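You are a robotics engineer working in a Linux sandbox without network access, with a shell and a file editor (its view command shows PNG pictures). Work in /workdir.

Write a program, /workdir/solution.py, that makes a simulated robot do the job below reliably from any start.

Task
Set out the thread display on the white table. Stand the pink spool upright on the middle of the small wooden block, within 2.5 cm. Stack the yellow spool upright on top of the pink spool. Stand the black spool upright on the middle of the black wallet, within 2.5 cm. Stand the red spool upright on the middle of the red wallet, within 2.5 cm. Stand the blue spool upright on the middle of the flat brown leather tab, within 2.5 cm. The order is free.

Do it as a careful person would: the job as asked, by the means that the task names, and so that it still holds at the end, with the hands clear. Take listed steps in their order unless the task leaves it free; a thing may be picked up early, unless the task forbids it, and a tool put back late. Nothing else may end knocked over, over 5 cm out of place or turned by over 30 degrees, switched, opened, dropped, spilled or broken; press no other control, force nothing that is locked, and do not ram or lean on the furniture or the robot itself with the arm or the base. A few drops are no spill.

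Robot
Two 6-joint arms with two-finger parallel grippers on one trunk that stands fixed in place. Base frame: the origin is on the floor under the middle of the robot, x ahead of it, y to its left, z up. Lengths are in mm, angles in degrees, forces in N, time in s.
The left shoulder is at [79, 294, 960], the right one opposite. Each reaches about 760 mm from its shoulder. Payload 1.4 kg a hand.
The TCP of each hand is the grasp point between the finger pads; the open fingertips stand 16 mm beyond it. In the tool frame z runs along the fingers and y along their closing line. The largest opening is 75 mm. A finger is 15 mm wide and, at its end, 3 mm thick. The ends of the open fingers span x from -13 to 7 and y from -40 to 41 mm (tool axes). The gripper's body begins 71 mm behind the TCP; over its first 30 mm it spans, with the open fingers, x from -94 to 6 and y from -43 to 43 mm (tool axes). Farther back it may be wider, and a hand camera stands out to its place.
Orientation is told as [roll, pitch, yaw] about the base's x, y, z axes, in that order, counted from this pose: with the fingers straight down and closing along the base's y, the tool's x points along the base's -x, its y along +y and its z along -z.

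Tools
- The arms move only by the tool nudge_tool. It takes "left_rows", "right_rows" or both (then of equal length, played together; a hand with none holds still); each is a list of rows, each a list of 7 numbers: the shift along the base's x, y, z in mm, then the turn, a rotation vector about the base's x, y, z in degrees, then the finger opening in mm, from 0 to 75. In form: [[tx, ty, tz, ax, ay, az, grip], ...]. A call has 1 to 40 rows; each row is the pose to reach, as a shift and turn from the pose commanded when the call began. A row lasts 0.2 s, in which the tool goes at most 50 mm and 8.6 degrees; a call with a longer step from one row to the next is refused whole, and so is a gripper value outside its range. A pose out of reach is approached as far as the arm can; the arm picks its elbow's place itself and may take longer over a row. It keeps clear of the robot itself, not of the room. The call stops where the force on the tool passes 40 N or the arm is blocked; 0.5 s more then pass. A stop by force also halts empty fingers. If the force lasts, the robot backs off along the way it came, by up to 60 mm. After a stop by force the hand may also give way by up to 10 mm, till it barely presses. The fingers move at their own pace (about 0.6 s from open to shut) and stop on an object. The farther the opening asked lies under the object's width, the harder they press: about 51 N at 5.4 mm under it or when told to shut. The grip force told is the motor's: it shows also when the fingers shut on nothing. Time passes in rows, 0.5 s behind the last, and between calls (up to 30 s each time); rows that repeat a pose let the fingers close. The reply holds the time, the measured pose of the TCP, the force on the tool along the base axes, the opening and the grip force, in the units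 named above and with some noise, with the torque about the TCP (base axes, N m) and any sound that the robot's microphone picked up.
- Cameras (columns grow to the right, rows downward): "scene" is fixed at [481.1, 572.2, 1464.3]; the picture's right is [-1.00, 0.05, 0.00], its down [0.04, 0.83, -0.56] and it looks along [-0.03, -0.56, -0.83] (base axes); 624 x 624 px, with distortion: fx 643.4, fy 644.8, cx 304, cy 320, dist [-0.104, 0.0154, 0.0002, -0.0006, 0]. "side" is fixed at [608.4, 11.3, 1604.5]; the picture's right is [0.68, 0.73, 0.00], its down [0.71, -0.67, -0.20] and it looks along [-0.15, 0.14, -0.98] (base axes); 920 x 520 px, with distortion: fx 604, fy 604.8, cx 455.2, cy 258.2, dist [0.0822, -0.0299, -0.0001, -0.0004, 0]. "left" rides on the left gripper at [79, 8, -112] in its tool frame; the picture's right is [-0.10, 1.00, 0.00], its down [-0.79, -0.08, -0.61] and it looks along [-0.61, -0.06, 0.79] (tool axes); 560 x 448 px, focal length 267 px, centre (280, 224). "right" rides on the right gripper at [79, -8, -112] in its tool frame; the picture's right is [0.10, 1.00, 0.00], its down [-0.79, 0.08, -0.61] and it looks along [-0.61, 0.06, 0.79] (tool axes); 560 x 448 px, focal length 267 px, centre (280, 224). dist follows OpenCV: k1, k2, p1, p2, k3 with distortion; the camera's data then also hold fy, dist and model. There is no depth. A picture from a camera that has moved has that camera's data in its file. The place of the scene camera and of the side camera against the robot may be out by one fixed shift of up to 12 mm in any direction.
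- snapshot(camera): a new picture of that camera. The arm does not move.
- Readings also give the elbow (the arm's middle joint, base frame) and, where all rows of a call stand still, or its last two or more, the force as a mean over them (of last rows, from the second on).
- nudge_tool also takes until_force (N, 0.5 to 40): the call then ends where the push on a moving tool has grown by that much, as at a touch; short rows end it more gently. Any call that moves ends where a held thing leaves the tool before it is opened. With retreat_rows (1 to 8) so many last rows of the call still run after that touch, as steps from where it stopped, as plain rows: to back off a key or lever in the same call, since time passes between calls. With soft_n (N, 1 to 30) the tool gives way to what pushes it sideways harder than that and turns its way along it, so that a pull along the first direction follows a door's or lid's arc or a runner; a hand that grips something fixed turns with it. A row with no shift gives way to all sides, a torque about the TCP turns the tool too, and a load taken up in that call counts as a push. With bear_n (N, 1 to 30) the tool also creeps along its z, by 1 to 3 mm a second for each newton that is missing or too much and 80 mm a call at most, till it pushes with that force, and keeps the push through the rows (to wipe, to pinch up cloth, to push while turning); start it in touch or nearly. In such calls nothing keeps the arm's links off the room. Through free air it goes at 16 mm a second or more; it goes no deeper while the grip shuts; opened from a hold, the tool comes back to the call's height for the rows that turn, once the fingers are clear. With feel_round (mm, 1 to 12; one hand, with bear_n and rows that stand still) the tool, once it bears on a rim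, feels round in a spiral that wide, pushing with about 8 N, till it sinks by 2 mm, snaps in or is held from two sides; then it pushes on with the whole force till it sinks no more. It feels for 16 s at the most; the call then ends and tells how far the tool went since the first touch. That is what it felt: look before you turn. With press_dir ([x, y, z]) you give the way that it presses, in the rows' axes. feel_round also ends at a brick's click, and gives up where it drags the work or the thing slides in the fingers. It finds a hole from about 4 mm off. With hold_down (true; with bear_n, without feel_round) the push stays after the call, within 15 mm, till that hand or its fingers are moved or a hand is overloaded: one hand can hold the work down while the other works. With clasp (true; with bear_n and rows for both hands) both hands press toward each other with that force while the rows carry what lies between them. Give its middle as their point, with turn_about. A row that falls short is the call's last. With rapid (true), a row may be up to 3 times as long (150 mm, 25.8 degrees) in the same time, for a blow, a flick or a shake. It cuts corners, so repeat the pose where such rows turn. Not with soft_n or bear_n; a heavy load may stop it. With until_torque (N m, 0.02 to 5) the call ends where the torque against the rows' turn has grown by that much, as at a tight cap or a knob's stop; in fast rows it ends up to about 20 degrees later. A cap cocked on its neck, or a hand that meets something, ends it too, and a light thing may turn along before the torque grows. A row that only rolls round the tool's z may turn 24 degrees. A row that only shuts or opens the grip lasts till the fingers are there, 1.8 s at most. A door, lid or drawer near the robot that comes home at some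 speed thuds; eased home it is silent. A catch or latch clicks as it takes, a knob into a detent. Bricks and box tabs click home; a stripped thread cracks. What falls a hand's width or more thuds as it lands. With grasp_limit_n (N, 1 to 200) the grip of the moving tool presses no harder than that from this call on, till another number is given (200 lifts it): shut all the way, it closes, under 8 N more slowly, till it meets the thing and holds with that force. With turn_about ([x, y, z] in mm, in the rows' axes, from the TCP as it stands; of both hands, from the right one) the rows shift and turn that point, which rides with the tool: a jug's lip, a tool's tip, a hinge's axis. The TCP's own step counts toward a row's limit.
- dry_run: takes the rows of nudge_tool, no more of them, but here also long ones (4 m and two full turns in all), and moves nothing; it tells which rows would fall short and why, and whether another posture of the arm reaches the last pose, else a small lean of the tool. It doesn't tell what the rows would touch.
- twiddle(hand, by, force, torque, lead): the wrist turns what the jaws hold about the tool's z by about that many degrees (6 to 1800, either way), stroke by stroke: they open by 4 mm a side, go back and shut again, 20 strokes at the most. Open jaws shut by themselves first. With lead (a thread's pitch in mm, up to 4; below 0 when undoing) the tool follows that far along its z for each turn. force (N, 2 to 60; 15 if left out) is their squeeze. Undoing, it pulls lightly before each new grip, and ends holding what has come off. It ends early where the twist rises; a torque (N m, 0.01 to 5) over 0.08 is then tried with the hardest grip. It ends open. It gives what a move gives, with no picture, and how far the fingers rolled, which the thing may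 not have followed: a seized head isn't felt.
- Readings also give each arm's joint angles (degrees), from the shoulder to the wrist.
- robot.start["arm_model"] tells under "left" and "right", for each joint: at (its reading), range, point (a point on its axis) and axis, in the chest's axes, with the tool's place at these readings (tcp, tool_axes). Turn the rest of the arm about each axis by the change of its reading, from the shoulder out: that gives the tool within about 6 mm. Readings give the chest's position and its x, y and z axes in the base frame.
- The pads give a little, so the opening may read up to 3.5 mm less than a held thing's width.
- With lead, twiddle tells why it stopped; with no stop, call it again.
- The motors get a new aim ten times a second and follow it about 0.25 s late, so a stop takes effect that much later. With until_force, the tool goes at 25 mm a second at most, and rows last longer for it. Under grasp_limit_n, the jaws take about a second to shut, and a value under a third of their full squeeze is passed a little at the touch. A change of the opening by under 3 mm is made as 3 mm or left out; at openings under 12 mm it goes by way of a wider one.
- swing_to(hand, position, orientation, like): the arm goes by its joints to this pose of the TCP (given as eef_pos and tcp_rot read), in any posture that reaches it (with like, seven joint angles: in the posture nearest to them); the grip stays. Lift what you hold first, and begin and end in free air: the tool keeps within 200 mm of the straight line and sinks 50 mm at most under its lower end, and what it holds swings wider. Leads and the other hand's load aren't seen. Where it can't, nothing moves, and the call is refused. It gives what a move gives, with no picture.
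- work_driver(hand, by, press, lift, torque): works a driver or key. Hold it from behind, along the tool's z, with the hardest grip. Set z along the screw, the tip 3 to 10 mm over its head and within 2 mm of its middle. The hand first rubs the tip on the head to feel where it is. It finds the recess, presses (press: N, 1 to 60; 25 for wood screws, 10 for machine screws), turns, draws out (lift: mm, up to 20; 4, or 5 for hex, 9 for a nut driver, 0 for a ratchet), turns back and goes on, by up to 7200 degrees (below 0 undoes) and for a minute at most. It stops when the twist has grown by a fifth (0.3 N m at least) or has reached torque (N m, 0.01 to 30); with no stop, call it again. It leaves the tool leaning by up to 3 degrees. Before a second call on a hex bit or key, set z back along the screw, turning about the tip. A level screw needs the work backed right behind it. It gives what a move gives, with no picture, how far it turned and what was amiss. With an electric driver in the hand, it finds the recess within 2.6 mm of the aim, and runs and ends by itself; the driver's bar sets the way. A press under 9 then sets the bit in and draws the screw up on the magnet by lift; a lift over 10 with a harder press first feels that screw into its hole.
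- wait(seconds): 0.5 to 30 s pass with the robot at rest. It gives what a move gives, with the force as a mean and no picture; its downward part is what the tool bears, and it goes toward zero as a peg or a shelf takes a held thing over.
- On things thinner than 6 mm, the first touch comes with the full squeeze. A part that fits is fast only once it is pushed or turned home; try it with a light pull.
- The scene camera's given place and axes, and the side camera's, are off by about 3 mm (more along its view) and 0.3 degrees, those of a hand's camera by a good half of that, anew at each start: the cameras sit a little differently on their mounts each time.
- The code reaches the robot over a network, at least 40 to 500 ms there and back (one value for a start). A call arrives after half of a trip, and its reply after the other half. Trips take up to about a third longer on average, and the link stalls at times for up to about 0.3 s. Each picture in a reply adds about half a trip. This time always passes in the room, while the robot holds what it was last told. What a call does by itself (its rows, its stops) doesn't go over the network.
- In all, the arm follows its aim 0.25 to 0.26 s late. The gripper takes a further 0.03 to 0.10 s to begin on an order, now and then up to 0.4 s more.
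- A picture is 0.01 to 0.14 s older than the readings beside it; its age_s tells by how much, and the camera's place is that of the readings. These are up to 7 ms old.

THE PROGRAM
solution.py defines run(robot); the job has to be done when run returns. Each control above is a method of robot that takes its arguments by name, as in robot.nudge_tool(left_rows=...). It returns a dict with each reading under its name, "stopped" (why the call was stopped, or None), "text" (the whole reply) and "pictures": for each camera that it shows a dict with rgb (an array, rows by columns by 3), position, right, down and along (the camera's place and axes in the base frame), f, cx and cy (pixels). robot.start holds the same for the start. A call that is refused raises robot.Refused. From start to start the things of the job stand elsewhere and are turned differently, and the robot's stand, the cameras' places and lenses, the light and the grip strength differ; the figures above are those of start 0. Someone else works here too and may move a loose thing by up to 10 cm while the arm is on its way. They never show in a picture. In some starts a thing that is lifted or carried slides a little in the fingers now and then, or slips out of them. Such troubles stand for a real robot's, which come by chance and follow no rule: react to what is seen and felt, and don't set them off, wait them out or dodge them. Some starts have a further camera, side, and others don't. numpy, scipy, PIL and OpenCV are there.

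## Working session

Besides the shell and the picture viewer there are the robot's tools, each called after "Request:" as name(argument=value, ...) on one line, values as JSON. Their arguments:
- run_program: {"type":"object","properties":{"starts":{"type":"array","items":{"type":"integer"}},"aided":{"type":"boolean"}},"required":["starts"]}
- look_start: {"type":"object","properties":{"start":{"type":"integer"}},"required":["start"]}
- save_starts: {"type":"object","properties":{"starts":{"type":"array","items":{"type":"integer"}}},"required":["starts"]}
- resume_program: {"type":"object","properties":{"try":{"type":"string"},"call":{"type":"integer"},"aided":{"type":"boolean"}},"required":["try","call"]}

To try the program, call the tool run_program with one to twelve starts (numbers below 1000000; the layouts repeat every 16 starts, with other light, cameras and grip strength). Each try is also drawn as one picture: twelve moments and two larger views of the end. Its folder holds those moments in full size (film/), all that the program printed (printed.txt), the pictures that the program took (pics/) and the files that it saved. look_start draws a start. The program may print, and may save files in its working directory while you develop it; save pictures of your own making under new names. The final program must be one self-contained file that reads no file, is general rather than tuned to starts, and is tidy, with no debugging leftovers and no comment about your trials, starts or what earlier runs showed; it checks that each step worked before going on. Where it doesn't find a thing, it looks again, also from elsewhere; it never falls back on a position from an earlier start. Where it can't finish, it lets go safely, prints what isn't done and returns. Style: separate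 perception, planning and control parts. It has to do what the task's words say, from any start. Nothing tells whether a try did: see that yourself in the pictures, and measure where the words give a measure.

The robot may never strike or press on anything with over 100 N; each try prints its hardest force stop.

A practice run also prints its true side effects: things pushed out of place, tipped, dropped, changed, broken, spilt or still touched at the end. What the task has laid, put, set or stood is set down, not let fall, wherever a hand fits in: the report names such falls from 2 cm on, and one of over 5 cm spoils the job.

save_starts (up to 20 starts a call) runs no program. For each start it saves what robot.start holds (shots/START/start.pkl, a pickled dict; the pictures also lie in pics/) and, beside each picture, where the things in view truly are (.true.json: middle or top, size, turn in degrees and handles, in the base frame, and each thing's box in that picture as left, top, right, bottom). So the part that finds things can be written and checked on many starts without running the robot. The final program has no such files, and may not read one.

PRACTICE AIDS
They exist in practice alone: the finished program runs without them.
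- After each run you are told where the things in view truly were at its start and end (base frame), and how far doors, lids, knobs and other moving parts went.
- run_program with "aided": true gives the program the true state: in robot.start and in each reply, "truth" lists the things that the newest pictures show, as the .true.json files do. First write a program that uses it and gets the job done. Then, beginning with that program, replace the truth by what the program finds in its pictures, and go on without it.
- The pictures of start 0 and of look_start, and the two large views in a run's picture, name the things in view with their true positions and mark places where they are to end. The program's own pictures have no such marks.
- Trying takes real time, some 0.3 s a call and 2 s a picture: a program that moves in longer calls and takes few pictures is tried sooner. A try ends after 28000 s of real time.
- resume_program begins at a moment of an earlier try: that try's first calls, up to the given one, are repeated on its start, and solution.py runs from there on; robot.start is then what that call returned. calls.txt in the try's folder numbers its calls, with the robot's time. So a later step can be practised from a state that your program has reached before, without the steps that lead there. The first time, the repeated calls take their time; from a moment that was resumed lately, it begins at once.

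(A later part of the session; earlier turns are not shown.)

Request:
run_program(starts=[90000,90001,90002,90003,90004,90005,90006,90007,90008,90009,90010,90011])

```text
start 90000: the program ran to its end; ended at 310 s after 155 calls; force stops 0; side effects: none; picture: runs/036_start90000/film.png
truly, at the start (base frame, mm): thread spool middle [470.0, 180.0, 678.0], turned 46.0 degrees; wooden riser block middle [600.0, 270.0, 695.0], turned -142.0 degrees; thread spool middle [463.0, 67.0, 678.0], turned -171.0 degrees; thread spool middle [574.0, 120.0, 678.0], turned -83.0 degrees; leather wallet middle [726.0, 112.0, 662.0], turned -85.0 degrees; thread spool middle [557.0, -13.0, 678.0], turned -39.0 degrees; leather wallet middle [720.0, -20.0, 662.0], turned 180.0 degrees; thread spool middle [470.0, -20.0, 678.0], turned 180.0 degrees; leather cuff tab middle [490.0, -100.0, 651.0], turned 180.0 degrees; loafer middle [505.0, -310.0, 692.0], turned -48.0 degrees; trainer middle [642.0, 515.0, 1023.0], turned -52.0 degrees
truly, at the end (base frame, mm): thread spool middle [602.0, 269.0, 768.0], turned 42.0 degrees; wooden riser block middle [600.0, 270.0, 695.0], turned -142.0 degrees; thread spool middle [600.0, 269.0, 824.0], turned -152.0 degrees; thread spool middle [718.0, 111.0, 701.0], turned -94.0 degrees; leather wallet middle [726.0, 112.0, 662.0], turned -85.0 degrees; thread spool middle [724.0, -24.0, 701.0], turned -53.0 degrees; leather wallet middle [720.0, -20.0, 662.0], turned 180.0 degrees; thread spool middle [490.0, -103.0, 681.0], turned 150.0 degrees; leather cuff tab middle [490.0, -100.0, 651.0], turned 180.0 degrees; loafer middle [505.0, -310.0, 692.0], turned -48.0 degrees; trainer middle [642.0, 515.0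, 1023.0], turned -52.0 degrees; slipper middle [665.0, -210.0, 690.0], turned -40.0 degrees
Taking the red spool with the right hand.
Setting the red spool on the red wallet.
Taking the black spool with the left hand.
Setting the black spool on the black wallet.
Taking the blue spool with the left hand.
Setback: the blue spool is not where it was.
Taking the blue spool with the left hand.
Setting the blue spool on the leather tab.
Taking the pink spool with the left hand.
Setting the pink spool on the wooden block.
Taking the yellow spool with the left hand.
Setting the yellow spool on the pink spool.
All five spools stand in their places.

start 90001: the program ran to its end; ended at 251 s after 144 calls; force stops 0; side effects: none; picture: runs/036_start90001/film.png
truly, at the start (base frame, mm): thread spool middle [420.0, 194.0, 678.0], turned -50.0 degrees; wooden riser block middle [550.0, 270.0, 695.0], turned -142.0 degrees; thread spool middle [420.0, 60.0, 678.0], turned 180.0 degrees; thread spool middle [519.0, 90.0, 678.0], turned -122.0 degrees; leather wallet middle [670.0, 110.0, 662.0], turned 180.0 degrees; thread spool middle [534.0, -28.0, 678.0], turned -8.0 degrees; leather wallet middle [670.0, -20.0, 662.0], turned 180.0 degrees; thread spool middle [420.0, -20.0, 678.0], turned 180.0 degrees; leather cuff tab middle [407.0, -102.0, 651.0], turned 45.0 degrees; trainer middle [592.0, 515.0, 1023.0], turned -52.0 degrees; loafer middle [455.0, -310.0, 692.0], turned -48.0 degrees
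truly, at the end (base frame, mm): thread spool middle [556.0, 278.0, 768.0], turned -38.0 degrees; wooden riser block middle [550.0, 270.0, 695.0], turned -142.0 degrees; thread spool middle [555.0, 277.0, 824.0], turned -148.0 degrees; thread spool middle [672.0, 111.0, 701.0], turned -130.0 degrees; leather wallet middle [670.0, 110.0, 662.0], turned 180.0 degrees; thread spool middle [677.0, -23.0, 701.0], turned -4.0 degrees; leather wallet middle [670.0, -20.0, 662.0], turned 180.0 degrees; thread spool middle [408.0, -103.0, 681.0], turned 180.0 degrees; leather cuff tab middle [407.0, -102.0, 651.0], turned 45.0 degrees; loafer middle [455.0, -310.0, 692.0], turned -48.0 degrees; trainer middle [592.0, 515.0, 1023.0], turned -52.0 degrees; slipper middle [615.0, -210.0, 690.0], turned -40.0 degrees
Taking the red spool with the right hand.
Setting the red spool on the red wallet.
Taking the black spool with the left hand.
Setting the black spool on the black wallet.
Taking the blue spool with the left hand.
Setting the blue spool on the leather tab.
Taking the pink spool with the left hand.
Setting the pink spool on the wooden block.
Taking the yellow spool with the left hand.
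Setting the yellow spool on the pink spool.
All five spools stand in their places.

start 90002: the program ran to its end; ended at 308 s after 154 calls; force stops 0; side effects: none; picture: runs/036_start90002/film.png
truly, at the start (base frame, mm): thread spool middle [428.0, 125.0, 678.0], turned 152.0 degrees; wooden riser block middle [550.0, 220.0, 695.0], turned -142.0 degrees; thread spool middle [412.0, 28.0, 678.0], turned 22.0 degrees; thread spool middle [566.0, 49.0, 678.0], turned -82.0 degrees; leather wallet middle [704.0, 54.0, 662.0], turned -28.0 degrees; thread spool middle [541.0, -84.0, 678.0], turned 65.0 degrees; leather wallet middle [670.0, -70.0, 662.0], turned 180.0 degrees; thread spool middle [424.0, -75.0, 678.0], turned 40.0 degrees; leather cuff tab middle [440.0, -150.0, 651.0], turned 180.0 degrees; trainer middle [592.0, 465.0, 1023.0], turned -52.0 degrees; loafer middle [455.0, -360.0, 692.0], turned -48.0 degrees
truly, at the end (base frame, mm): thread spool middle [555.0, 219.0, 768.0], turned 164.0 degrees; wooden riser block middle [550.0, 220.0, 695.0], turned -142.0 degrees; thread spool middle [553.0, 220.0, 824.0], turned 61.0 degrees; thread spool middle [709.0, 52.0, 701.0], turned -123.0 degrees; leather wallet middle [704.0, 54.0, 662.0], turned -28.0 degrees; thread spool middle [672.0, -72.0, 701.0], turned 71.0 degrees; leather wallet middle [670.0, -70.0, 662.0], turned 180.0 degrees; thread spool middle [443.0, -155.0, 681.0], turned 39.0 degrees; leather cuff tab middle [440.0, -150.0, 651.0], turned 180.0 degrees; loafer middle [455.0, -360.0, 692.0], turned -48.0 degrees; trainer middle [592.0, 465.0, 1023.0], turned -52.0 degrees; slipper middle [615.0, -260.0, 690.0], turned -40.0 degrees
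Taking the red spool with the right hand.
Setting the red spool on the red wallet.
Taking the black spool with the left hand.
Setting the black spool on the black wallet.
Taking the blue spool with the left hand.
Setback: the blue spool is not where it was.
Taking the blue spool with the left hand.
Setting the blue spool on the leather tab.
Taking the pink spool with the left hand.
Setting the pink spool on the wooden block.
Taking the yellow spool with the left hand.
Setting the yellow spool on the pink spool.
All five spools stand in their places.

start 90003: the program ran to its end; ended at 299 s after 142 calls; force stops 0; side effects: none; picture: runs/036_start90003/film.png
truly, at the start (base frame, mm): thread spool middle [421.0, 114.0, 678.0], turned -19.0 degrees; wooden riser block middle [550.0, 220.0, 695.0], turned -142.0 degrees; thread spool middle [413.0, 30.0, 678.0], turned 24.0 degrees; thread spool middle [501.0, 74.0, 678.0], turned 27.0 degrees; leather wallet middle [676.0, 54.0, 662.0], turned 169.0 degrees; thread spool middle [510.0, -69.0, 678.0], turned -68.0 degrees; leather wallet middle [670.0, -70.0, 662.0], turned 180.0 degrees; thread spool middle [420.0, -70.0, 678.0], turned 180.0 degrees; leather cuff tab middle [440.0, -150.0, 651.0], turned 180.0 degrees; loafer middle [455.0, -360.0, 692.0], turned -48.0 degrees; trainer middle [592.0, 465.0, 1023.0], turned -52.0 degrees; slipper middle [615.0, -260.0, 690.0], turned -40.0 degrees
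truly, at the end (base frame, mm): thread spool middle [555.0, 219.0, 768.0], turned -9.0 degrees; wooden riser block middle [550.0, 220.0, 695.0], turned -142.0 degrees; thread spool middle [557.0, 219.0, 824.0], turned 54.0 degrees; thread spool middle [681.0, 54.0, 701.0], turned 17.0 degrees; leather wallet middle [676.0, 54.0, 662.0], turned 169.0 degrees; thread spool middle [678.0, -72.0, 701.0], turned -92.0 degrees; leather wallet middle [670.0, -70.0, 662.0], turned 180.0 degrees; thread spool middle [443.0, -154.0, 681.0], turned 160.0 degrees; leather cuff tab middle [440.0, -150.0, 651.0], turned 180.0 degrees; loafer middle [455.0, -360.0, 692.0], turned -48.0 degrees; trainer middle [592.0, 465.0, 1023.0], turned -52.0 degrees; slipper middle [615.0, -260.0, 690.0], turned -40.0 degrees
Taking the red spool with the right hand.
Setting the red spool on the red wallet.
Taking the black spool with the left hand.
Setting the black spool on the black wallet.
Taking the blue spool with the left hand.
Setting the blue spool on the leather tab.
Taking the pink spool with the left hand.
Setting the pink spool on the wooden block.
Taking the yellow spool with the left hand.
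Setting the yellow spool on the pink spool.
All five spools stand in their places.

start 90004: the program ran to its end; ended at 248 s after 157 calls; force stops 0; side effects: none; picture: runs/036_start90004/film.png
truly, at the start (base frame, mm): thread spool middle [430.0, 99.0, 678.0], turned -19.0 degrees; wooden riser block middle [550.0, 220.0, 695.0], turned -142.0 degrees; thread spool middle [419.0, 33.0, 678.0], turned -128.0 degrees; thread spool middle [550.0, 49.0, 678.0], turned 105.0 degrees; leather wallet middle [670.0, 60.0, 662.0], turned -180.0 degrees; thread spool middle [555.0, -52.0, 678.0], turned -52.0 degrees; leather wallet middle [662.0, -65.0, 662.0], turned -179.0 degrees; thread spool middle [422.0, -54.0, 678.0], turned -156.0 degrees; leather cuff tab middle [440.0, -150.0, 651.0], turned -180.0 degrees; trainer middle [592.0, 465.0, 1023.0], turned -52.0 degrees
truly, at the end (base frame, mm): thread spool middle [556.0, 220.0, 768.0], turned 40.0 degrees; wooden riser block middle [550.0, 220.0, 695.0], turned -142.0 degrees; thread spool middle [557.0, 218.0, 824.0], turned -85.0 degrees; thread spool middle [670.0, 56.0, 701.0], turned 61.0 degrees; leather wallet middle [670.0, 60.0, 662.0], turned -180.0 degrees; thread spool middle [668.0, -66.0, 701.0], turned -57.0 degrees; leather wallet middle [662.0, -65.0, 662.0], turned -179.0 degrees; thread spool middle [441.0, -151.0, 681.0], turned -171.0 degrees; leather cuff tab middle [440.0, -150.0, 651.0], turned -180.0 degrees; loafer middle [455.0, -360.0, 692.0], turned -48.0 degrees; trainer middle [592.0, 465.0, 1023.0], turned -52.0 degrees; slipper middle [615.0, -260.0, 690.0], turned -40.0 degrees
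Taking the red spool with the right hand.
Setting the red spool on the red wallet.
Taking the black spool with the right hand.
Setting the black spool on the black wallet.
Taking the blue spool with the left hand.
Setting the blue spool on the leather tab.
Taking the pink spool with the left hand.
Setting the pink spool on the wooden block.
Taking the yellow spool with the left hand.
Setting the yellow spool on the pink spool.
All five spools stand in their places.

start 90005: the program ran to its end; ended at 260 s after 152 calls; force stops 0; side effects: none; picture: runs/036_start90005/film.png
truly, at the start (base frame, mm): thread spool middle [412.0, 101.0, 678.0], turned -126.0 degrees; wooden riser block middle [550.0, 220.0, 695.0], turned -142.0 degrees; thread spool middle [420.0, 22.0, 678.0], turned -96.0 degrees; thread spool middle [510.0, 65.0, 678.0], turned -37.0 degrees; leather wallet middle [670.0, 60.0, 662.0], turned 180.0 degrees; thread spool middle [524.0, -64.0, 678.0], turned -70.0 degrees; leather wallet middle [645.0, -54.0, 662.0], turned -174.0 degrees; thread spool middle [420.0, -70.0, 678.0], turned 180.0 degrees; leather cuff tab middle [440.0, -150.0, 651.0], turned 180.0 degrees; loafer middle [455.0, -360.0, 692.0], turned -48.0 degrees; slipper middle [615.0, -260.0, 690.0], turned -40.0 degrees; trainer middle [592.0, 465.0, 1023.0], turned -52.0 degrees
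truly, at the end (base frame, mm): thread spool middle [557.0, 220.0, 768.0], turned -140.0 degrees; wooden riser block middle [550.0, 220.0, 695.0], turned -142.0 degrees; thread spool middle [556.0, 220.0, 824.0], turned -75.0 degrees; thread spool middle [671.0, 60.0, 701.0], turned -46.0 degrees; leather wallet middle [670.0, 60.0, 662.0], turned 180.0 degrees; thread spool middle [648.0, -56.0, 701.0], turned -73.0 degrees; leather wallet middle [645.0, -54.0, 662.0], turned -174.0 degrees; thread spool middle [439.0, -149.0, 681.0], turned 159.0 degrees; leather cuff tab middle [440.0, -150.0, 651.0], turned 180.0 degrees; loafer middle [455.0, -360.0, 692.0], turned -48.0 degrees; trainer middle [592.0, 465.0, 1023.0], turned -52.0 degrees; slipper middle [615.0, -260.0, 690.0], turned -40.0 degrees
Taking the red spool with the right hand.
Setting the red spool on the red wallet.
Taking the black spool with the left hand.
Setting the black spool on the black wallet.
Taking the blue spool with the left hand.
Setting the blue spool on the leather tab.
Taking the pink spool with the left hand.
Setback: the pink spool is not where it was.
Taking the pink spool with the left hand.
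Setting the pink spool on the wooden block.
Taking the yellow spool with the left hand.
Setting the yellow spool on the pink spool.
All five spools stand in their places.

start 90006: the program ran to its end; ended at 252 s after 152 calls; force stops 0; side effects: none; picture: runs/036_start90006/film.png
truly, at the start (base frame, mm): thread spool middle [430.0, 113.0, 678.0], turned -64.0 degrees; wooden riser block middle [550.0, 220.0, 695.0], turned -142.0 degrees; thread spool middle [420.0, 10.0, 678.0], turned 180.0 degrees; thread spool middle [541.0, 62.0, 678.0], turned 143.0 degrees; leather wallet middle [705.0, 97.0, 662.0], turned 82.0 degrees; thread spool middle [522.0, -70.0, 678.0], turned 133.0 degrees; leather wallet middle [670.0, -70.0, 662.0], turned 180.0 degrees; thread spool middle [420.0, -70.0, 678.0], turned 180.0 degrees; leather cuff tab middle [440.0, -150.0, 651.0], turned 180.0 degrees; loafer middle [455.0, -360.0, 692.0], turned -48.0 degrees; slipper middle [615.0, -260.0, 690.0], turned -40.0 degrees; trainer middle [592.0, 465.0, 1023.0], turned -52.0 degrees
truly, at the end (base frame, mm): thread spool middle [555.0, 221.0, 768.0], turned -45.0 degrees; wooden riser block middle [550.0, 220.0, 695.0], turned -142.0 degrees; thread spool middle [554.0, 222.0, 824.0], turned -157.0 degrees; thread spool middle [699.0, 100.0, 701.0], turned 143.0 degrees; leather wallet middle [705.0, 97.0, 662.0], turned 82.0 degrees; thread spool middle [677.0, -71.0, 701.0], turned 112.0 degrees; leather wallet middle [670.0, -70.0, 662.0], turned 180.0 degrees; thread spool middle [440.0, -151.0, 681.0], turned -176.0 degrees; leather cuff tab middle [440.0, -150.0, 651.0], turned 180.0 degrees; loafer middle [455.0, -360.0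, 692.0], turned -48.0 degrees; trainer middle [592.0, 465.0, 1023.0], turned -52.0 degrees; slipper middle [615.0, -260.0, 690.0], turned -40.0 degrees
Taking the red spool with the right hand.
Setting the red spool on the red wallet.
Taking the black spool with the left hand.
Setting the black spool on the black wallet.
Taking the blue spool with the left hand.
Setting the blue spool on the leather tab.
Taking the pink spool with the left hand.
Setting the pink spool on the wooden block.
Taking the yellow spool with the left hand.
Setting the yellow spool on the pink spool.
All five spools stand in their places.

start 90007: the program ran to its end; ended at 234 s after 145 calls; force stops 0; side effects: none; picture: runs/036_start90007/film.png
truly, at the start (base frame, mm): thread spool middle [422.0, 110.0, 678.0], turned 155.0 degrees; wooden riser block middle [550.0, 220.0, 695.0], turned -142.0 degrees; thread spool middle [420.0, 41.0, 678.0], turned -39.0 degrees; thread spool middle [530.0, 58.0, 678.0], turned 102.0 degrees; leather wallet middle [670.0, 60.0, 662.0], turned 180.0 degrees; thread spool middle [511.0, -56.0, 678.0], turned -39.0 degrees; leather wallet middle [670.0, -70.0, 662.0], turned 180.0 degrees; thread spool middle [421.0, -53.0, 678.0], turned -119.0 degrees; leather cuff tab middle [440.0, -150.0, 651.0], turned 180.0 degrees; loafer middle [455.0, -360.0, 692.0], turned -48.0 degrees; slipper middle [615.0, -260.0, 690.0], turned -40.0 degrees; trainer middle [592.0, 465.0, 1023.0], turned -52.0 degrees
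truly, at the end (base frame, mm): thread spool middle [558.0, 222.0, 768.0], turned -160.0 degrees; wooden riser block middle [550.0, 220.0, 695.0], turned -142.0 degrees; thread spool middle [561.0, 220.0, 824.0], turned -10.0 degrees; thread spool middle [677.0, 59.0, 701.0], turned 68.0 degrees; leather wallet middle [670.0, 60.0, 662.0], turned 180.0 degrees; thread spool middle [677.0, -72.0, 701.0], turned -47.0 degrees; leather wallet middle [670.0, -70.0, 662.0], turned 180.0 degrees; thread spool middle [441.0, -154.0, 681.0], turned -131.0 degrees; leather cuff tab middle [440.0, -150.0, 651.0], turned -180.0 degrees; loafer middle [455.0, -360.0, 692.0], turned -48.0 degrees; trainer middle [592.0, 465.0, 1023.0], turned -52.0 degrees; slipper middle [615.0, -260.0, 690.0], turned -40.0 degrees
Taking the red spool with the right hand.
Setting the red spool on the red wallet.
Taking the black spool with the left hand.
Setting the black spool on the black wallet.
Taking the blue spool with the left hand.
Setting the blue spool on the leather tab.
Taking the pink spool with the left hand.
Setting the pink spool on the wooden block.
Taking the yellow spool with the left hand.
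Setting the yellow spool on the pink spool.
All five spools stand in their places.

start 90008: the program ran to its end; ended at 256 s after 164 calls; force stops 0; side effects: none; picture: runs/036_start90008/film.png
truly, at the start (base frame, mm): thread spool middle [415.0, 69.0, 678.0], turned 178.0 degrees; wooden riser block middle [550.0, 170.0, 695.0], turned -142.0 degrees; thread spool middle [420.0, -40.0, 678.0], turned 180.0 degrees; thread spool middle [554.0, -12.0, 678.0], turned -145.0 degrees; leather wallet middle [694.0, 6.0, 662.0], turned 97.0 degrees; thread spool middle [539.0, -111.0, 678.0], turned 75.0 degrees; leather wallet middle [670.0, -120.0, 662.0], turned 180.0 degrees; thread spool middle [423.0, -128.0, 678.0], turned 53.0 degrees; leather cuff tab middle [440.0, -200.0, 651.0], turned 180.0 degrees; trainer middle [592.0, 415.0, 1023.0], turned -52.0 degrees; loafer middle [455.0, -410.0, 692.0], turned -48.0 degrees
truly, at the end (base frame, mm): thread spool middle [554.0, 170.0, 768.0], turned -163.0 degrees; wooden riser block middle [550.0, 170.0, 695.0], turned -142.0 degrees; thread spool middle [554.0, 170.0, 824.0], turned -153.0 degrees; thread spool middle [685.0, 6.0, 701.0], turned 170.0 degrees; leather wallet middle [694.0, 6.0, 662.0], turned 97.0 degrees; thread spool middle [676.0, -122.0, 701.0], turned 61.0 degrees; leather wallet middle [670.0, -120.0, 662.0], turned 180.0 degrees; thread spool middle [441.0, -202.0, 681.0], turned 48.0 degrees; leather cuff tab middle [440.0, -200.0, 651.0], turned 180.0 degrees; loafer middle [455.0, -410.0, 692.0], turned -48.0 degrees; trainer middle [592.0, 415.0, 1023.0], turned -52.0 degrees; slipper middle [615.0, -310.0, 690.0], turned -40.0 degrees
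Taking the red spool with the right hand.
Setting the red spool on the red wallet.
Taking the black spool with the right hand.
Setting the black spool on the black wallet.
Taking the blue spool with the left hand.
Setting the blue spool on the leather tab.
Taking the pink spool with the left hand.
Setting the pink spool on the wooden block.
Taking the yellow spool with the left hand.
Setting the yellow spool on the pink spool.
All five spools stand in their places.

start 90009: the program ran to its end; ended at 266 s after 154 calls; force stops 0; side effects: none; picture: runs/036_start90009/film.png
truly, at the start (base frame, mm): thread spool middle [437.0, 44.0, 678.0], turned -87.0 degrees; wooden riser block middle [550.0, 170.0, 695.0], turned -142.0 degrees; thread spool middle [427.0, -44.0, 678.0], turned -89.0 degrees; thread spool middle [551.0, -18.0, 678.0], turned -64.0 degrees; leather wallet middle [670.0, 10.0, 662.0], turned 180.0 degrees; thread spool middle [538.0, -107.0, 678.0], turned -99.0 degrees; leather wallet middle [670.0, -120.0, 662.0], turned 180.0 degrees; thread spool middle [435.0, -126.0, 678.0], turned 76.0 degrees; leather cuff tab middle [440.0, -200.0, 651.0], turned 180.0 degrees; loafer middle [455.0, -410.0, 692.0], turned -48.0 degrees; trainer middle [592.0, 415.0, 1023.0], turned -52.0 degrees; slipper middle [615.0, -310.0, 690.0], turned -40.0 degrees
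truly, at the end (base frame, mm): thread spool middle [555.0, 170.0, 768.0], turned -67.0 degrees; wooden riser block middle [550.0, 170.0, 695.0], turned -142.0 degrees; thread spool middle [557.0, 169.0, 824.0], turned -61.0 degrees; thread spool middle [667.0, 3.0, 701.0], turned -107.0 degrees; leather wallet middle [670.0, 10.0, 662.0], turned 180.0 degrees; thread spool middle [670.0, -123.0, 701.0], turned -127.0 degrees; leather wallet middle [670.0, -120.0, 662.0], turned 180.0 degrees; thread spool middle [441.0, -202.0, 681.0], turned 45.0 degrees; leather cuff tab middle [440.0, -200.0, 651.0], turned 180.0 degrees; loafer middle [455.0, -410.0, 692.0], turned -48.0 degrees; trainer middle [592.0, 415.0, 1023.0], turned -52.0 degrees; slipper middle [615.0, -310.0, 690.0], turned -40.0 degrees
Taking the red spool with the right hand.
Setting the red spool on the red wallet.
Taking the black spool with the right hand.
Setting the black spool on the black wallet.
Taking the blue spool with the left hand.
Setback: the blue spool is not where it was.
Taking the blue spool with the left hand.
Setting the blue spool on the leather tab.
Taking the pink spool with the left hand.
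Setting the pink spool on the wooden block.
Taking the yellow spool with the left hand.
Setting the yellow spool on the pink spool.
All five spools stand in their places.

start 90010: the program ran to its end; ended at 236 s after 148 calls; force stops 0; side effects: none; picture: runs/036_start90010/film.png
truly, at the start (base frame, mm): thread spool middle [420.0, 84.0, 678.0], turned -72.0 degrees; wooden riser block middle [550.0, 170.0, 695.0], turned -142.0 degrees; thread spool middle [440.0, 1.0, 678.0], turned 89.0 degrees; thread spool middle [531.0, 17.0, 678.0], turned 47.0 degrees; leather wallet middle [682.0, 19.0, 662.0], turned 8.0 degrees; thread spool middle [533.0, -119.0, 678.0], turned -77.0 degrees; leather wallet middle [670.0, -120.0, 662.0], turned 180.0 degrees; thread spool middle [427.0, -115.0, 678.0], turned -118.0 degrees; leather cuff tab middle [440.0, -200.0, 651.0], turned 180.0 degrees; trainer middle [592.0, 415.0, 1023.0], turned -52.0 degrees; loafer middle [455.0, -410.0, 692.0], turned -48.0 degrees
truly, at the end (base frame, mm): thread spool middle [554.0, 169.0, 768.0], turned -65.0 degrees; wooden riser block middle [550.0, 170.0, 695.0], turned -142.0 degrees; thread spool middle [556.0, 169.0, 824.0], turned 113.0 degrees; thread spool middle [682.0, 22.0, 701.0], turned 46.0 degrees; leather wallet middle [682.0, 19.0, 662.0], turned 8.0 degrees; thread spool middle [674.0, -121.0, 701.0], turned -90.0 degrees; leather wallet middle [670.0, -120.0, 662.0], turned 180.0 degrees; thread spool middle [445.0, -199.0, 681.0], turned -146.0 degrees; leather cuff tab middle [440.0, -200.0, 651.0], turned 180.0 degrees; trainer middle [592.0, 415.0, 1023.0], turned -52.0 degrees; loafer middle [455.0, -410.0, 692.0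], turned -48.0 degrees
Taking the red spool with the right hand.
Setting the red spool on the red wallet.
Taking the black spool with the left hand.
Setting the black spool on the black wallet.
Taking the blue spool with the right hand.
Setting the blue spool on the leather tab.
Taking the pink spool with the left hand.
Setting the pink spool on the wooden block.
Taking the yellow spool with the left hand.
Setting the yellow spool on the pink spool.
All five spools stand in their places.

start 90011: the program ran to its end; ended at 255 s after 141 calls; force stops 0; side effects: none; picture: runs/036_start90011/film.png
truly, at the start (base frame, mm): thread spool middle [394.0, 139.0, 678.0], turned -67.0 degrees; wooden riser block middle [550.0, 220.0, 695.0], turned -142.0 degrees; thread spool middle [413.0, 34.0, 678.0], turned -179.0 degrees; thread spool middle [520.0, 68.0, 678.0], turned 171.0 degrees; leather wallet middle [652.0, 76.0, 662.0], turned 180.0 degrees; thread spool middle [486.0, -44.0, 678.0], turned 35.0 degrees; leather wallet middle [670.0, -70.0, 662.0], turned 180.0 degrees; thread spool middle [405.0, -60.0, 678.0], turned 152.0 degrees; leather cuff tab middle [440.0, -150.0, 651.0], turned 180.0 degrees; trainer middle [592.0, 465.0, 1023.0], turned -52.0 degrees; loafer middle [455.0, -360.0, 692.0], turned -48.0 degrees
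truly, at the end (base frame, mm): thread spool middle [556.0, 219.0, 768.0], turned -50.0 degrees; wooden riser block middle [550.0, 220.0, 695.0], turned -142.0 degrees; thread spool middle [560.0, 220.0, 824.0], turned -151.0 degrees; thread spool middle [657.0, 76.0, 701.0], turned 170.0 degrees; leather wallet middle [652.0, 76.0, 662.0], turned 180.0 degrees; thread spool middle [679.0, -72.0, 701.0], turned 14.0 degrees; leather wallet middle [670.0, -70.0, 662.0], turned 180.0 degrees; thread spool middle [440.0, -153.0, 681.0], turned 133.0 degrees; leather cuff tab middle [440.0, -150.0, 651.0], turned 180.0 degrees; loafer middle [455.0, -360.0, 692.0], turned -48.0 degrees; trainer middle [592.0, 465.0, 1023.0], turned -52.0 degrees; slipper middle [615.0, -260.0, 690.0], turned -40.0 degrees
Taking the red spool with the right hand.
Setting the red spool on the red wallet.
Taking the black spool with the left hand.
Setting the black spool on the black wallet.
Taking the blue spool with the left hand.
Setting the blue spool on the leather tab.
Taking the pink spool with the left hand.
Setting the pink spool on the wooden block.
Taking the yellow spool with the left hand.
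Setting the yellow spool on the pink spool.
All five spools stand in their places.
```

Request:
run_program(starts=[90012,90013,90014,90015,91234,92347,93461,94572,95689,96790,97807,98918])

```text
start 90012: the program ran to its end; ended at 240 s after 144 calls; force stops 0; side effects: none; picture: runs/037_start90012/film.png
truly, at the start (base frame, mm): thread spool middle [432.0, 77.0, 678.0], turned 78.0 degrees; wooden riser block middle [550.0, 170.0, 695.0], turned -142.0 degrees; thread spool middle [425.0, -16.0, 678.0], turned -10.0 degrees; thread spool middle [558.0, 3.0, 678.0], turned -179.0 degrees; leather wallet middle [670.0, 10.0, 662.0], turned 180.0 degrees; thread spool middle [530.0, -117.0, 678.0], turned -39.0 degrees; leather wallet middle [670.0, -120.0, 662.0], turned 180.0 degrees; thread spool middle [430.0, -140.0, 678.0], turned 23.0 degrees; leather cuff tab middle [409.0, -203.0, 651.0], turned -116.0 degrees; trainer middle [592.0, 415.0, 1023.0], turned -52.0 degrees; loafer middle [455.0, -410.0, 692.0], turned -48.0 degrees
truly, at the end (base frame, mm): thread spool middle [556.0, 169.0, 768.0], turned 93.0 degrees; wooden riser block middle [550.0, 170.0, 695.0], turned -142.0 degrees; thread spool middle [555.0, 169.0, 824.0], turned 9.0 degrees; thread spool middle [665.0, 9.0, 701.0], turned 137.0 degrees; leather wallet middle [670.0, 10.0, 662.0], turned 180.0 degrees; thread spool middle [675.0, -122.0, 701.0], turned -53.0 degrees; leather wallet middle [670.0, -120.0, 662.0], turned 180.0 degrees; thread spool middle [407.0, -202.0, 681.0], turned -4.0 degrees; leather cuff tab middle [409.0, -203.0, 651.0], turned -116.0 degrees; loafer middle [455.0, -410.0, 692.0], turned -48.0 degrees; trainer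 middle [592.0, 415.0, 1023.0], turned -52.0 degrees; slipper middle [615.0, -310.0, 690.0], turned -40.0 degrees
Taking the red spool with the right hand.
Setting the red spool on the red wallet.
Taking the black spool with the right hand.
Setting the black spool on the black wallet.
Taking the blue spool with the left hand.
Setting the blue spool on the leather tab.
Taking the pink spool with the left hand.
Setting the pink spool on the wooden block.
Taking the yellow spool with the left hand.
Setting the yellow spool on the pink spool.
All five spools stand in their places.

start 90013: the program ran to its end; ended at 291 s after 143 calls; force stops 0; side effects: none; picture: runs/037_start90013/film.png
truly, at the start (base frame, mm): thread spool middle [476.0, 86.0, 678.0], turned 81.0 degrees; wooden riser block middle [600.0, 170.0, 695.0], turned -142.0 degrees; thread spool middle [473.0, -35.0, 678.0], turned 0.0 degrees; thread spool middle [611.0, 2.0, 678.0], turned 109.0 degrees; leather wallet middle [720.0, 10.0, 662.0], turned 180.0 degrees; thread spool middle [612.0, -116.0, 678.0], turned -32.0 degrees; leather wallet middle [720.0, -120.0, 662.0], turned 180.0 degrees; thread spool middle [474.0, -105.0, 678.0], turned 84.0 degrees; leather cuff tab middle [490.0, -200.0, 651.0], turned 180.0 degrees; trainer middle [642.0, 415.0, 1023.0], turned -52.0 degrees; pair of denim shorts middle [450.0, 650.0, 631.0], its own corners [[560.0, 743.0, 652.0], [408.0, 749.0, 552.0], [405.0, 552.0, 553.0], [563.0, 551.0, 651.0]], 61% lying open; loafer middle [505.0, -410.0, 692.0], turned -48.0 degrees; slipper middle [665.0, -310.0, 690.0], turned -40.0 degrees
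truly, at the end (base frame, mm): thread spool middle [603.0, 170.0, 768.0], turned 92.0 degrees; wooden riser block middle [600.0, 170.0, 695.0], turned -142.0 degrees; thread spool middle [603.0, 171.0, 824.0], turned 26.0 degrees; thread spool middle [713.0, 14.0, 701.0], turned 83.0 degrees; leather wallet middle [720.0, 10.0, 662.0], turned 180.0 degrees; thread spool middle [762.0, -206.0, 701.0], turned -66.0 degrees; leather wallet middle [768.0, -201.0, 662.0], turned 174.0 degrees; thread spool middle [490.0, -201.0, 681.0], turned 57.0 degrees; leather cuff tab middle [490.0, -200.0, 651.0], turned 180.0 degrees; loafer middle [505.0, -410.0, 692.0], turned -48.0 degrees; trainer middle [642.0, 415.0, 1023.0], turned -52.0 degrees
Taking the red spool with the right hand.
Setting the red spool on the red wallet.
Setback: the red wallet is not where it was.
Setting the red spool on the red wallet.
Taking the blue spool with the right hand.
Setting the blue spool on the leather tab.
Taking the pink spool with the left hand.
Setting the pink spool on the wooden block.
Taking the yellow spool with the left hand.
Setting the yellow spool on the pink spool.
Taking the black spool with the left hand.
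Setting the black spool on the black wallet.
All five spools stand in their places.

start 90014: the program ran to its end; ended at 275 s after 153 calls; force stops 0; side effects: none; picture: runs/037_start90014/film.png
truly, at the start (base frame, mm): thread spool middle [431.0, 101.0, 678.0], turned -86.0 degrees; wooden riser block middle [550.0, 220.0, 695.0], turned -142.0 degrees; thread spool middle [410.0, 20.0, 678.0], turned 179.0 degrees; thread spool middle [502.0, 38.0, 678.0], turned 145.0 degrees; leather wallet middle [670.0, 60.0, 662.0], turned 180.0 degrees; thread spool middle [503.0, -51.0, 678.0], turned -117.0 degrees; leather wallet middle [670.0, -70.0, 662.0], turned 180.0 degrees; thread spool middle [420.0, -87.0, 678.0], turned -148.0 degrees; leather cuff tab middle [403.0, -165.0, 651.0], turned 72.0 degrees; trainer middle [592.0, 465.0, 1023.0], turned -52.0 degrees; loafer middle [455.0, -360.0, 692.0], turned -48.0 degrees
truly, at the end (base frame, mm): thread spool middle [558.0, 219.0, 768.0], turned -58.0 degrees; wooden riser block middle [550.0, 220.0, 695.0], turned -142.0 degrees; thread spool middle [559.0, 219.0, 824.0], turned -153.0 degrees; thread spool middle [675.0, 58.0, 701.0], turned 146.0 degrees; leather wallet middle [670.0, 60.0, 662.0], turned 180.0 degrees; thread spool middle [677.0, -71.0, 701.0], turned -150.0 degrees; leather wallet middle [670.0, -70.0, 662.0], turned 180.0 degrees; thread spool middle [403.0, -167.0, 681.0], turned -147.0 degrees; leather cuff tab middle [403.0, -165.0, 651.0], turned 72.0 degrees; loafer middle [455.0, -360.0, 692.0], turned -48.0 degrees; trainer middle [592.0, 465.0, 1023.0], turned -52.0 degrees; slipper middle [615.0, -260.0, 690.0], turned -40.0 degrees
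Taking the red spool with the right hand.
Setting the red spool on the red wallet.
Taking the black spool with the left hand.
Setting the black spool on the black wallet.
Taking the blue spool with the left hand.
Setting the blue spool on the leather tab.
Taking the pink spool with the left hand.
Setting the pink spool on the wooden block.
Taking the yellow spool with the left hand.
Setting the yellow spool on the pink spool.
All five spools stand in their places.

start 90015: the program ran to its end; ended at 247 s after 145 calls; force stops 0; side effects: none; picture: runs/037_start90015/film.png
truly, at the start (base frame, mm): thread spool middle [429.0, 152.0, 678.0], turned -30.0 degrees; wooden riser block middle [550.0, 220.0, 695.0], turned -142.0 degrees; thread spool middle [430.0, 25.0, 678.0], turned 0.0 degrees; thread spool middle [538.0, 87.0, 678.0], turned -75.0 degrees; leather wallet middle [724.0, 90.0, 662.0], turned -30.0 degrees; thread spool middle [498.0, -36.0, 678.0], turned -156.0 degrees; leather wallet middle [670.0, -70.0, 662.0], turned 180.0 degrees; thread spool middle [430.0, -74.0, 678.0], turned -29.0 degrees; leather cuff tab middle [440.0, -150.0, 651.0], turned 180.0 degrees; trainer middle [592.0, 465.0, 1023.0], turned -52.0 degrees; loafer middle [455.0, -360.0, 692.0], turned -48.0 degrees; slipper middle [615.0, -260.0, 690.0], turned -40.0 degrees
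truly, at the end (base frame, mm): thread spool middle [558.0, 221.0, 768.0], turned -15.0 degrees; wooden riser block middle [550.0, 220.0, 695.0], turned -142.0 degrees; thread spool middle [557.0, 220.0, 824.0], turned 28.0 degrees; thread spool middle [730.0, 88.0, 701.0], turned -125.0 degrees; leather wallet middle [724.0, 90.0, 662.0], turned -30.0 degrees; thread spool middle [671.0, -72.0, 701.0], turned 160.0 degrees; leather wallet middle [670.0, -70.0, 662.0], turned 180.0 degrees; thread spool middle [441.0, -153.0, 681.0], turned -16.0 degrees; leather cuff tab middle [440.0, -150.0, 651.0], turned 180.0 degrees; loafer middle [455.0, -360.0, 692.0], turned -48.0 degrees; trainer middle [592.0, 465.0, 1023.0], turned -52.0 degrees; slipper middle [615.0, -260.0, 690.0], turned -40.0 degrees
Taking the red spool with the right hand.
Setting the red spool on the red wallet.
Taking the black spool with the left hand.
Setting the black spool on the black wallet.
Taking the blue spool with the left hand.
Setting the blue spool on the leather tab.
Taking the pink spool with the left hand.
Setting the pink spool on the wooden block.
Taking the yellow spool with the left hand.
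Setting the yellow spool on the pink spool.
All five spools stand in their places.

start 91234: the program ran to its end; ended at 317 s after 171 calls; force stops 0; side effects: none; picture: runs/037_start91234/film.png
truly, at the start (base frame, mm): thread spool middle [428.0, 125.0, 678.0], turned 152.0 degrees; wooden riser block middle [550.0, 220.0, 695.0], turned -142.0 degrees; thread spool middle [412.0, 28.0, 678.0], turned 22.0 degrees; thread spool middle [566.0, 49.0, 678.0], turned -82.0 degrees; leather wallet middle [704.0, 54.0, 662.0], turned -28.0 degrees; thread spool middle [541.0, -84.0, 678.0], turned 65.0 degrees; leather wallet middle [670.0, -70.0, 662.0], turned 180.0 degrees; thread spool middle [424.0, -75.0, 678.0], turned 40.0 degrees; leather cuff tab middle [440.0, -150.0, 651.0], turned 180.0 degrees; loafer middle [455.0, -360.0, 692.0], turned -48.0 degrees; trainer middle [592.0, 465.0, 1023.0], turned -52.0 degrees; slipper middle [615.0, -260.0, 690.0], turned -40.0 degrees
truly, at the end (base frame, mm): thread spool middle [555.0, 219.0, 768.0], turned 177.0 degrees; wooden riser block middle [550.0, 220.0, 695.0], turned -142.0 degrees; thread spool middle [556.0, 219.0, 824.0], turned 60.0 degrees; thread spool middle [705.0, 52.0, 701.0], turned -123.0 degrees; leather wallet middle [704.0, 54.0, 662.0], turned -28.0 degrees; thread spool middle [670.0, -73.0, 701.0], turned 102.0 degrees; leather wallet middle [670.0, -70.0, 662.0], turned 180.0 degrees; thread spool middle [442.0, -155.0, 681.0], turned 48.0 degrees; leather cuff tab middle [440.0, -150.0, 651.0], turned 180.0 degrees; loafer middle [455.0, -360.0, 692.0], turned -48.0 degrees; trainer middle [592.0, 465.0, 1023.0], turned -52.0 degrees; slipper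 middle [615.0, -260.0, 690.0], turned -40.0 degrees
Taking the red spool with the right hand.
Setting the red spool on the red wallet.
Taking the black spool with the left hand.
Setting the black spool on the black wallet.
Taking the blue spool with the left hand.
Setback: the blue spool is not where it was.
Taking the blue spool with the left hand.
Setting the blue spool on the leather tab.
Taking the pink spool with the left hand.
Setting the pink spool on the wooden block.
Taking the yellow spool with the left hand.
Setting the yellow spool on the pink spool.
All five spools stand in their places.

start 92347: the program ran to its end; ended at 261 s after 156 calls; force stops 0; side effects: none; picture: runs/037_start92347/film.png
truly, at the start (base frame, mm): thread spool middle [394.0, 139.0, 678.0], turned -67.0 degrees; wooden riser block middle [550.0, 220.0, 695.0], turned -142.0 degrees; thread spool middle [413.0, 34.0, 678.0], turned -179.0 degrees; thread spool middle [520.0, 68.0, 678.0], turned 171.0 degrees; leather wallet middle [652.0, 76.0, 662.0], turned 180.0 degrees; thread spool middle [486.0, -44.0, 678.0], turned 35.0 degrees; leather wallet middle [670.0, -70.0, 662.0], turned 180.0 degrees; thread spool middle [405.0, -60.0, 678.0], turned 152.0 degrees; leather cuff tab middle [440.0, -150.0, 651.0], turned 180.0 degrees; trainer middle [592.0, 465.0, 1023.0], turned -52.0 degrees; loafer middle [455.0, -360.0, 692.0], turned -48.0 degrees
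truly, at the end (base frame, mm): thread spool middle [561.0, 219.0, 768.0], turned -49.0 degrees; wooden riser block middle [550.0, 220.0, 695.0], turned -142.0 degrees; thread spool middle [562.0, 216.0, 824.0], turned -152.0 degrees; thread spool middle [655.0, 76.0, 701.0], turned 168.0 degrees; leather wallet middle [652.0, 76.0, 662.0], turned 180.0 degrees; thread spool middle [678.0, -70.0, 701.0], turned 14.0 degrees; leather wallet middle [670.0, -70.0, 662.0], turned 180.0 degrees; thread spool middle [441.0, -151.0, 681.0], turned 149.0 degrees; leather cuff tab middle [440.0, -150.0, 651.0], turned 180.0 degrees; loafer middle [455.0, -360.0, 692.0], turned -48.0 degrees; trainer middle [592.0, 465.0, 1023.0], turned -52.0 degrees; slipper middle [615.0, -260.0, 690.0], turned -40.0 degrees
Taking the red spool with the right hand.
Setting the red spool on the red wallet.
Taking the black spool with the left hand.
Setting the black spool on the black wallet.
Taking the blue spool with the left hand.
Setting the blue spool on the leather tab.
Taking the pink spool with the left hand.
Setting the pink spool on the wooden block.
Taking the yellow spool with the left hand.
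Setting the yellow spool on the pink spool.
All five spools stand in their places.

start 93461: the program ran to its end; ended at 267 s after 170 calls; force stops 0; side effects: none; picture: runs/037_start93461/film.png
truly, at the start (base frame, mm): thread spool middle [412.0, 101.0, 678.0], turned -126.0 degrees; wooden riser block middle [550.0, 220.0, 695.0], turned -142.0 degrees; thread spool middle [420.0, 22.0, 678.0], turned -96.0 degrees; thread spool middle [510.0, 65.0, 678.0], turned -37.0 degrees; leather wallet middle [670.0, 60.0, 662.0], turned 180.0 degrees; thread spool middle [524.0, -64.0, 678.0], turned -70.0 degrees; leather wallet middle [645.0, -54.0, 662.0], turned -174.0 degrees; thread spool middle [420.0, -70.0, 678.0], turned 180.0 degrees; leather cuff tab middle [440.0, -150.0, 651.0], turned 180.0 degrees; trainer middle [592.0, 465.0, 1023.0], turned -52.0 degrees; loafer middle [455.0, -360.0, 692.0], turned -48.0 degrees
truly, at the end (base frame, mm): thread spool middle [559.0, 219.0, 768.0], turned -106.0 degrees; wooden riser block middle [550.0, 220.0, 695.0], turned -142.0 degrees; thread spool middle [561.0, 216.0, 824.0], turned -69.0 degrees; thread spool middle [676.0, 60.0, 701.0], turned -45.0 degrees; leather wallet middle [670.0, 60.0, 662.0], turned 180.0 degrees; thread spool middle [653.0, -54.0, 701.0], turned -75.0 degrees; leather wallet middle [645.0, -54.0, 662.0], turned -174.0 degrees; thread spool middle [441.0, -153.0, 681.0], turned 138.0 degrees; leather cuff tab middle [440.0, -150.0, 651.0], turned 180.0 degrees; loafer middle [455.0, -360.0, 692.0], turned -48.0 degrees; trainer middle [592.0, 465.0, 1023.0], turned -52.0 degrees; slipper middle [615.0, -260.0, 690.0], turned -40.0 degrees
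Taking the red spool with the right hand.
Setting the red spool on the red wallet.
Taking the black spool with the left hand.
Setting the black spool on the black wallet.
Taking the blue spool with the left hand.
Setback: the blue spool is not where it was.
Taking the blue spool with the left hand.
Setting the blue spool on the leather tab.
Taking the pink spool with the left hand.
Setting the pink spool on the wooden block.
Taking the yellow spool with the left hand.
Setting the yellow spool on the pink spool.
All five spools stand in their places.

start 94572: the program ran to its end; ended at 246 s after 143 calls; force stops 0; side effects: none; picture: runs/037_start94572/film.png
truly, at the start (base frame, mm): thread spool middle [432.0, 77.0, 678.0], turned 78.0 degrees; wooden riser block middle [550.0, 170.0, 695.0], turned -142.0 degrees; thread spool middle [425.0, -16.0, 678.0], turned -10.0 degrees; thread spool middle [558.0, 3.0, 678.0], turned -179.0 degrees; leather wallet middle [670.0, 10.0, 662.0], turned 180.0 degrees; thread spool middle [530.0, -117.0, 678.0], turned -39.0 degrees; leather wallet middle [670.0, -120.0, 662.0], turned 180.0 degrees; thread spool middle [430.0, -140.0, 678.0], turned 23.0 degrees; leather cuff tab middle [409.0, -203.0, 651.0], turned -116.0 degrees; trainer middle [592.0, 415.0, 1023.0], turned -52.0 degrees; loafer middle [455.0, -410.0, 692.0], turned -48.0 degrees
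truly, at the end (base frame, mm): thread spool middle [553.0, 169.0, 768.0], turned 95.0 degrees; wooden riser block middle [550.0, 170.0, 695.0], turned -142.0 degrees; thread spool middle [549.0, 171.0, 824.0], turned 7.0 degrees; thread spool middle [675.0, 10.0, 701.0], turned 179.0 degrees; leather wallet middle [670.0, 10.0, 662.0], turned 180.0 degrees; thread spool middle [674.0, -123.0, 701.0], turned -52.0 degrees; leather wallet middle [670.0, -120.0, 662.0], turned 180.0 degrees; thread spool middle [410.0, -206.0, 681.0], turned 0.0 degrees; leather cuff tab middle [409.0, -203.0, 651.0], turned -116.0 degrees; loafer middle [455.0, -410.0, 692.0], turned -48.0 degrees; trainer middle [592.0, 415.0, 1023.0], turned -52.0 degrees; slipper middle [615.0, -310.0, 690.0], turned -40.0 degrees
Taking the red spool with the right hand.
Setting the red spool on the red wallet.
Taking the black spool with the left hand.
Setting the black spool on the black wallet.
Taking the blue spool with the left hand.
Setting the blue spool on the leather tab.
Taking the pink spool with the left hand.
Setting the pink spool on the wooden block.
Taking the yellow spool with the left hand.
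Setting the yellow spool on the pink spool.
All five spools stand in their places.

start 95689: the program ran to its end; ended at 234 s after 141 calls; force stops 0; side effects: none; picture: runs/037_start95689/film.png
truly, at the start (base frame, mm): thread spool middle [437.0, 44.0, 678.0], turned -87.0 degrees; wooden riser block middle [550.0, 170.0, 695.0], turned -142.0 degrees; thread spool middle [427.0, -44.0, 678.0], turned -89.0 degrees; thread spool middle [551.0, -18.0, 678.0], turned -64.0 degrees; leather wallet middle [670.0, 10.0, 662.0], turned 180.0 degrees; thread spool middle [538.0, -107.0, 678.0], turned -99.0 degrees; leather wallet middle [670.0, -120.0, 662.0], turned 180.0 degrees; thread spool middle [435.0, -126.0, 678.0], turned 76.0 degrees; leather cuff tab middle [440.0, -200.0, 651.0], turned 180.0 degrees; trainer middle [592.0, 415.0, 1023.0], turned -52.0 degrees; loafer middle [455.0, -410.0, 692.0], turned -48.0 degrees
truly, at the end (base frame, mm): thread spool middle [556.0, 170.0, 768.0], turned -67.0 degrees; wooden riser block middle [550.0, 170.0, 695.0], turned -142.0 degrees; thread spool middle [557.0, 169.0, 824.0], turned -59.0 degrees; thread spool middle [671.0, 6.0, 701.0], turned -107.0 degrees; leather wallet middle [670.0, 10.0, 662.0], turned 180.0 degrees; thread spool middle [673.0, -124.0, 701.0], turned -129.0 degrees; leather wallet middle [670.0, -120.0, 662.0], turned 180.0 degrees; thread spool middle [441.0, -203.0, 681.0], turned 72.0 degrees; leather cuff tab middle [440.0, -200.0, 651.0], turned 180.0 degrees; loafer middle [455.0, -410.0, 692.0], turned -48.0 degrees; trainer middle [592.0, 415.0, 1023.0], turned -52.0 degrees; slipper middle [615.0, -310.0, 690.0], turned -40.0 degrees
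Taking the red spool with the right hand.
Setting the red spool on the red wallet.
Taking the black spool with the right hand.
Setting the black spool on the black wallet.
Taking the blue spool with the left hand.
Setting the blue spool on the leather tab.
Taking the pink spool with the left hand.
Setting the pink spool on the wooden block.
Taking the yellow spool with the left hand.
Setting the yellow spool on the pink spool.
All five spools stand in their places.

start 96790: the program ran to its end; ended at 241 s after 140 calls; force stops 0; side effects: none; picture: runs/037_start96790/film.png
truly, at the start (base frame, mm): thread spool middle [430.0, 113.0, 678.0], turned -64.0 degrees; wooden riser block middle [550.0, 220.0, 695.0], turned -142.0 degrees; thread spool middle [420.0, 10.0, 678.0], turned 180.0 degrees; thread spool middle [541.0, 62.0, 678.0], turned 143.0 degrees; leather wallet middle [705.0, 97.0, 662.0], turned 82.0 degrees; thread spool middle [522.0, -70.0, 678.0], turned 133.0 degrees; leather wallet middle [670.0, -70.0, 662.0], turned -180.0 degrees; thread spool middle [420.0, -70.0, 678.0], turned 180.0 degrees; leather cuff tab middle [440.0, -150.0, 651.0], turned -180.0 degrees; trainer middle [592.0, 465.0, 1023.0], turned -52.0 degrees
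truly, at the end (base frame, mm): thread spool middle [555.0, 220.0, 768.0], turned -45.0 degrees; wooden riser block middle [550.0, 220.0, 695.0], turned -142.0 degrees; thread spool middle [553.0, 219.0, 824.0], turned -159.0 degrees; thread spool middle [698.0, 100.0, 701.0], turned 144.0 degrees; leather wallet middle [705.0, 97.0, 662.0], turned 82.0 degrees; thread spool middle [678.0, -69.0, 701.0], turned 114.0 degrees; leather wallet middle [670.0, -70.0, 662.0], turned -180.0 degrees; thread spool middle [443.0, -155.0, 681.0], turned -175.0 degrees; leather cuff tab middle [440.0, -150.0, 651.0], turned 180.0 degrees; loafer middle [455.0, -360.0, 692.0], turned -48.0 degrees; trainer middle [592.0, 465.0, 1023.0], turned -52.0 degrees; slipper middle [615.0, -260.0, 690.0], turned -40.0 degrees
Taking the red spool with the right hand.
Setting the red spool on the red wallet.
Taking the black spool with the left hand.
Setting the black spool on the black wallet.
Taking the blue spool with the left hand.
Setting the blue spool on the leather tab.
Taking the pink spool with the left hand.
Setting the pink spool on the wooden block.
Taking the yellow spool with the left hand.
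Setting the yellow spool on the pink spool.
All five spools stand in their places.

start 97807: the program ran to its end; ended at 288 s after 166 calls; force stops 0; side effects: none; picture: runs/037_start97807/film.png
truly, at the start (base frame, mm): thread spool middle [429.0, 152.0, 678.0], turned -30.0 degrees; wooden riser block middle [550.0, 220.0, 695.0], turned -142.0 degrees; thread spool middle [430.0, 25.0, 678.0], turned 0.0 degrees; thread spool middle [538.0, 87.0, 678.0], turned -75.0 degrees; leather wallet middle [724.0, 90.0, 662.0], turned -30.0 degrees; thread spool middle [498.0, -36.0, 678.0], turned -156.0 degrees; leather wallet middle [670.0, -70.0, 662.0], turned -180.0 degrees; thread spool middle [430.0, -74.0, 678.0], turned -29.0 degrees; leather cuff tab middle [440.0, -150.0, 651.0], turned -180.0 degrees; trainer middle [592.0, 465.0, 1023.0], turned -52.0 degrees
truly, at the end (base frame, mm): thread spool middle [554.0, 219.0, 768.0], turned -16.0 degrees; wooden riser block middle [550.0, 220.0, 695.0], turned -142.0 degrees; thread spool middle [558.0, 219.0, 824.0], turned 27.0 degrees; thread spool middle [726.0, 91.0, 701.0], turned -124.0 degrees; leather wallet middle [724.0, 90.0, 662.0], turned -30.0 degrees; thread spool middle [671.0, -72.0, 701.0], turned 168.0 degrees; leather wallet middle [670.0, -70.0, 662.0], turned -180.0 degrees; thread spool middle [439.0, -150.0, 681.0], turned -17.0 degrees; leather cuff tab middle [440.0, -150.0, 651.0], turned 180.0 degrees; loafer middle [455.0, -360.0, 692.0], turned -48.0 degrees; trainer middle [592.0, 465.0, 1023.0], turned -52.0 degrees; slipper middle [615.0, -260.0, 690.0], turned -40.0 degrees
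Taking the red spool with the right hand.
Setting the red spool on the red wallet.
Taking the black spool with the left hand.
Setting the black spool on the black wallet.
Taking the blue spool with the left hand.
Setting the blue spool on the leather tab.
Taking the pink spool with the left hand.
Setting the pink spool on the wooden block.
Taking the yellow spool with the left hand.
Setting the yellow spool on the pink spool.
All five spools stand in their places.

start 98918: the program ran to its end; ended at 228 s after 139 calls; force stops 0; side effects: none; picture: runs/037_start98918/film.png
truly, at the start (base frame, mm): thread spool middle [430.0, 113.0, 678.0], turned -64.0 degrees; wooden riser block middle [550.0, 220.0, 695.0], turned -142.0 degrees; thread spool middle [420.0, 10.0, 678.0], turned 180.0 degrees; thread spool middle [541.0, 62.0, 678.0], turned 143.0 degrees; leather wallet middle [705.0, 97.0, 662.0], turned 82.0 degrees; thread spool middle [522.0, -70.0, 678.0], turned 133.0 degrees; leather wallet middle [670.0, -70.0, 662.0], turned 180.0 degrees; thread spool middle [420.0, -70.0, 678.0], turned 180.0 degrees; leather cuff tab middle [440.0, -150.0, 651.0], turned 180.0 degrees; trainer middle [592.0, 465.0, 1023.0], turned -52.0 degrees; loafer middle [455.0, -360.0, 692.0], turned -48.0 degrees
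truly, at the end (base frame, mm): thread spool middle [557.0, 219.0, 768.0], turned -45.0 degrees; wooden riser block middle [550.0, 220.0, 695.0], turned -142.0 degrees; thread spool middle [557.0, 219.0, 824.0], turned -157.0 degrees; thread spool middle [701.0, 98.0, 701.0], turned 147.0 degrees; leather wallet middle [705.0, 97.0, 662.0], turned 82.0 degrees; thread spool middle [678.0, -69.0, 701.0], turned 112.0 degrees; leather wallet middle [670.0, -70.0, 662.0], turned 180.0 degrees; thread spool middle [442.0, -153.0, 681.0], turned -167.0 degrees; leather cuff tab middle [440.0, -150.0, 651.0], turned 180.0 degrees; loafer middle [455.0, -360.0, 692.0], turned -48.0 degrees; trainer middle [592.0, 465.0, 1023.0], turned -52.0 degrees; slipper middle [615.0, -260.0, 690.0], turned -40.0 degrees
Taking the red spool with the right hand.
Setting the red spool on the red wallet.
Taking the black spool with the left hand.
Setting the black spool on the black wallet.
Taking the blue spool with the left hand.
Setting the blue spool on the leather tab.
Taking the pink spool with the left hand.
Setting the pink spool on the wooden block.
Taking the yellow spool with the left hand.
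Setting the yellow spool on the pink spool.
All five spools stand in their places.
```

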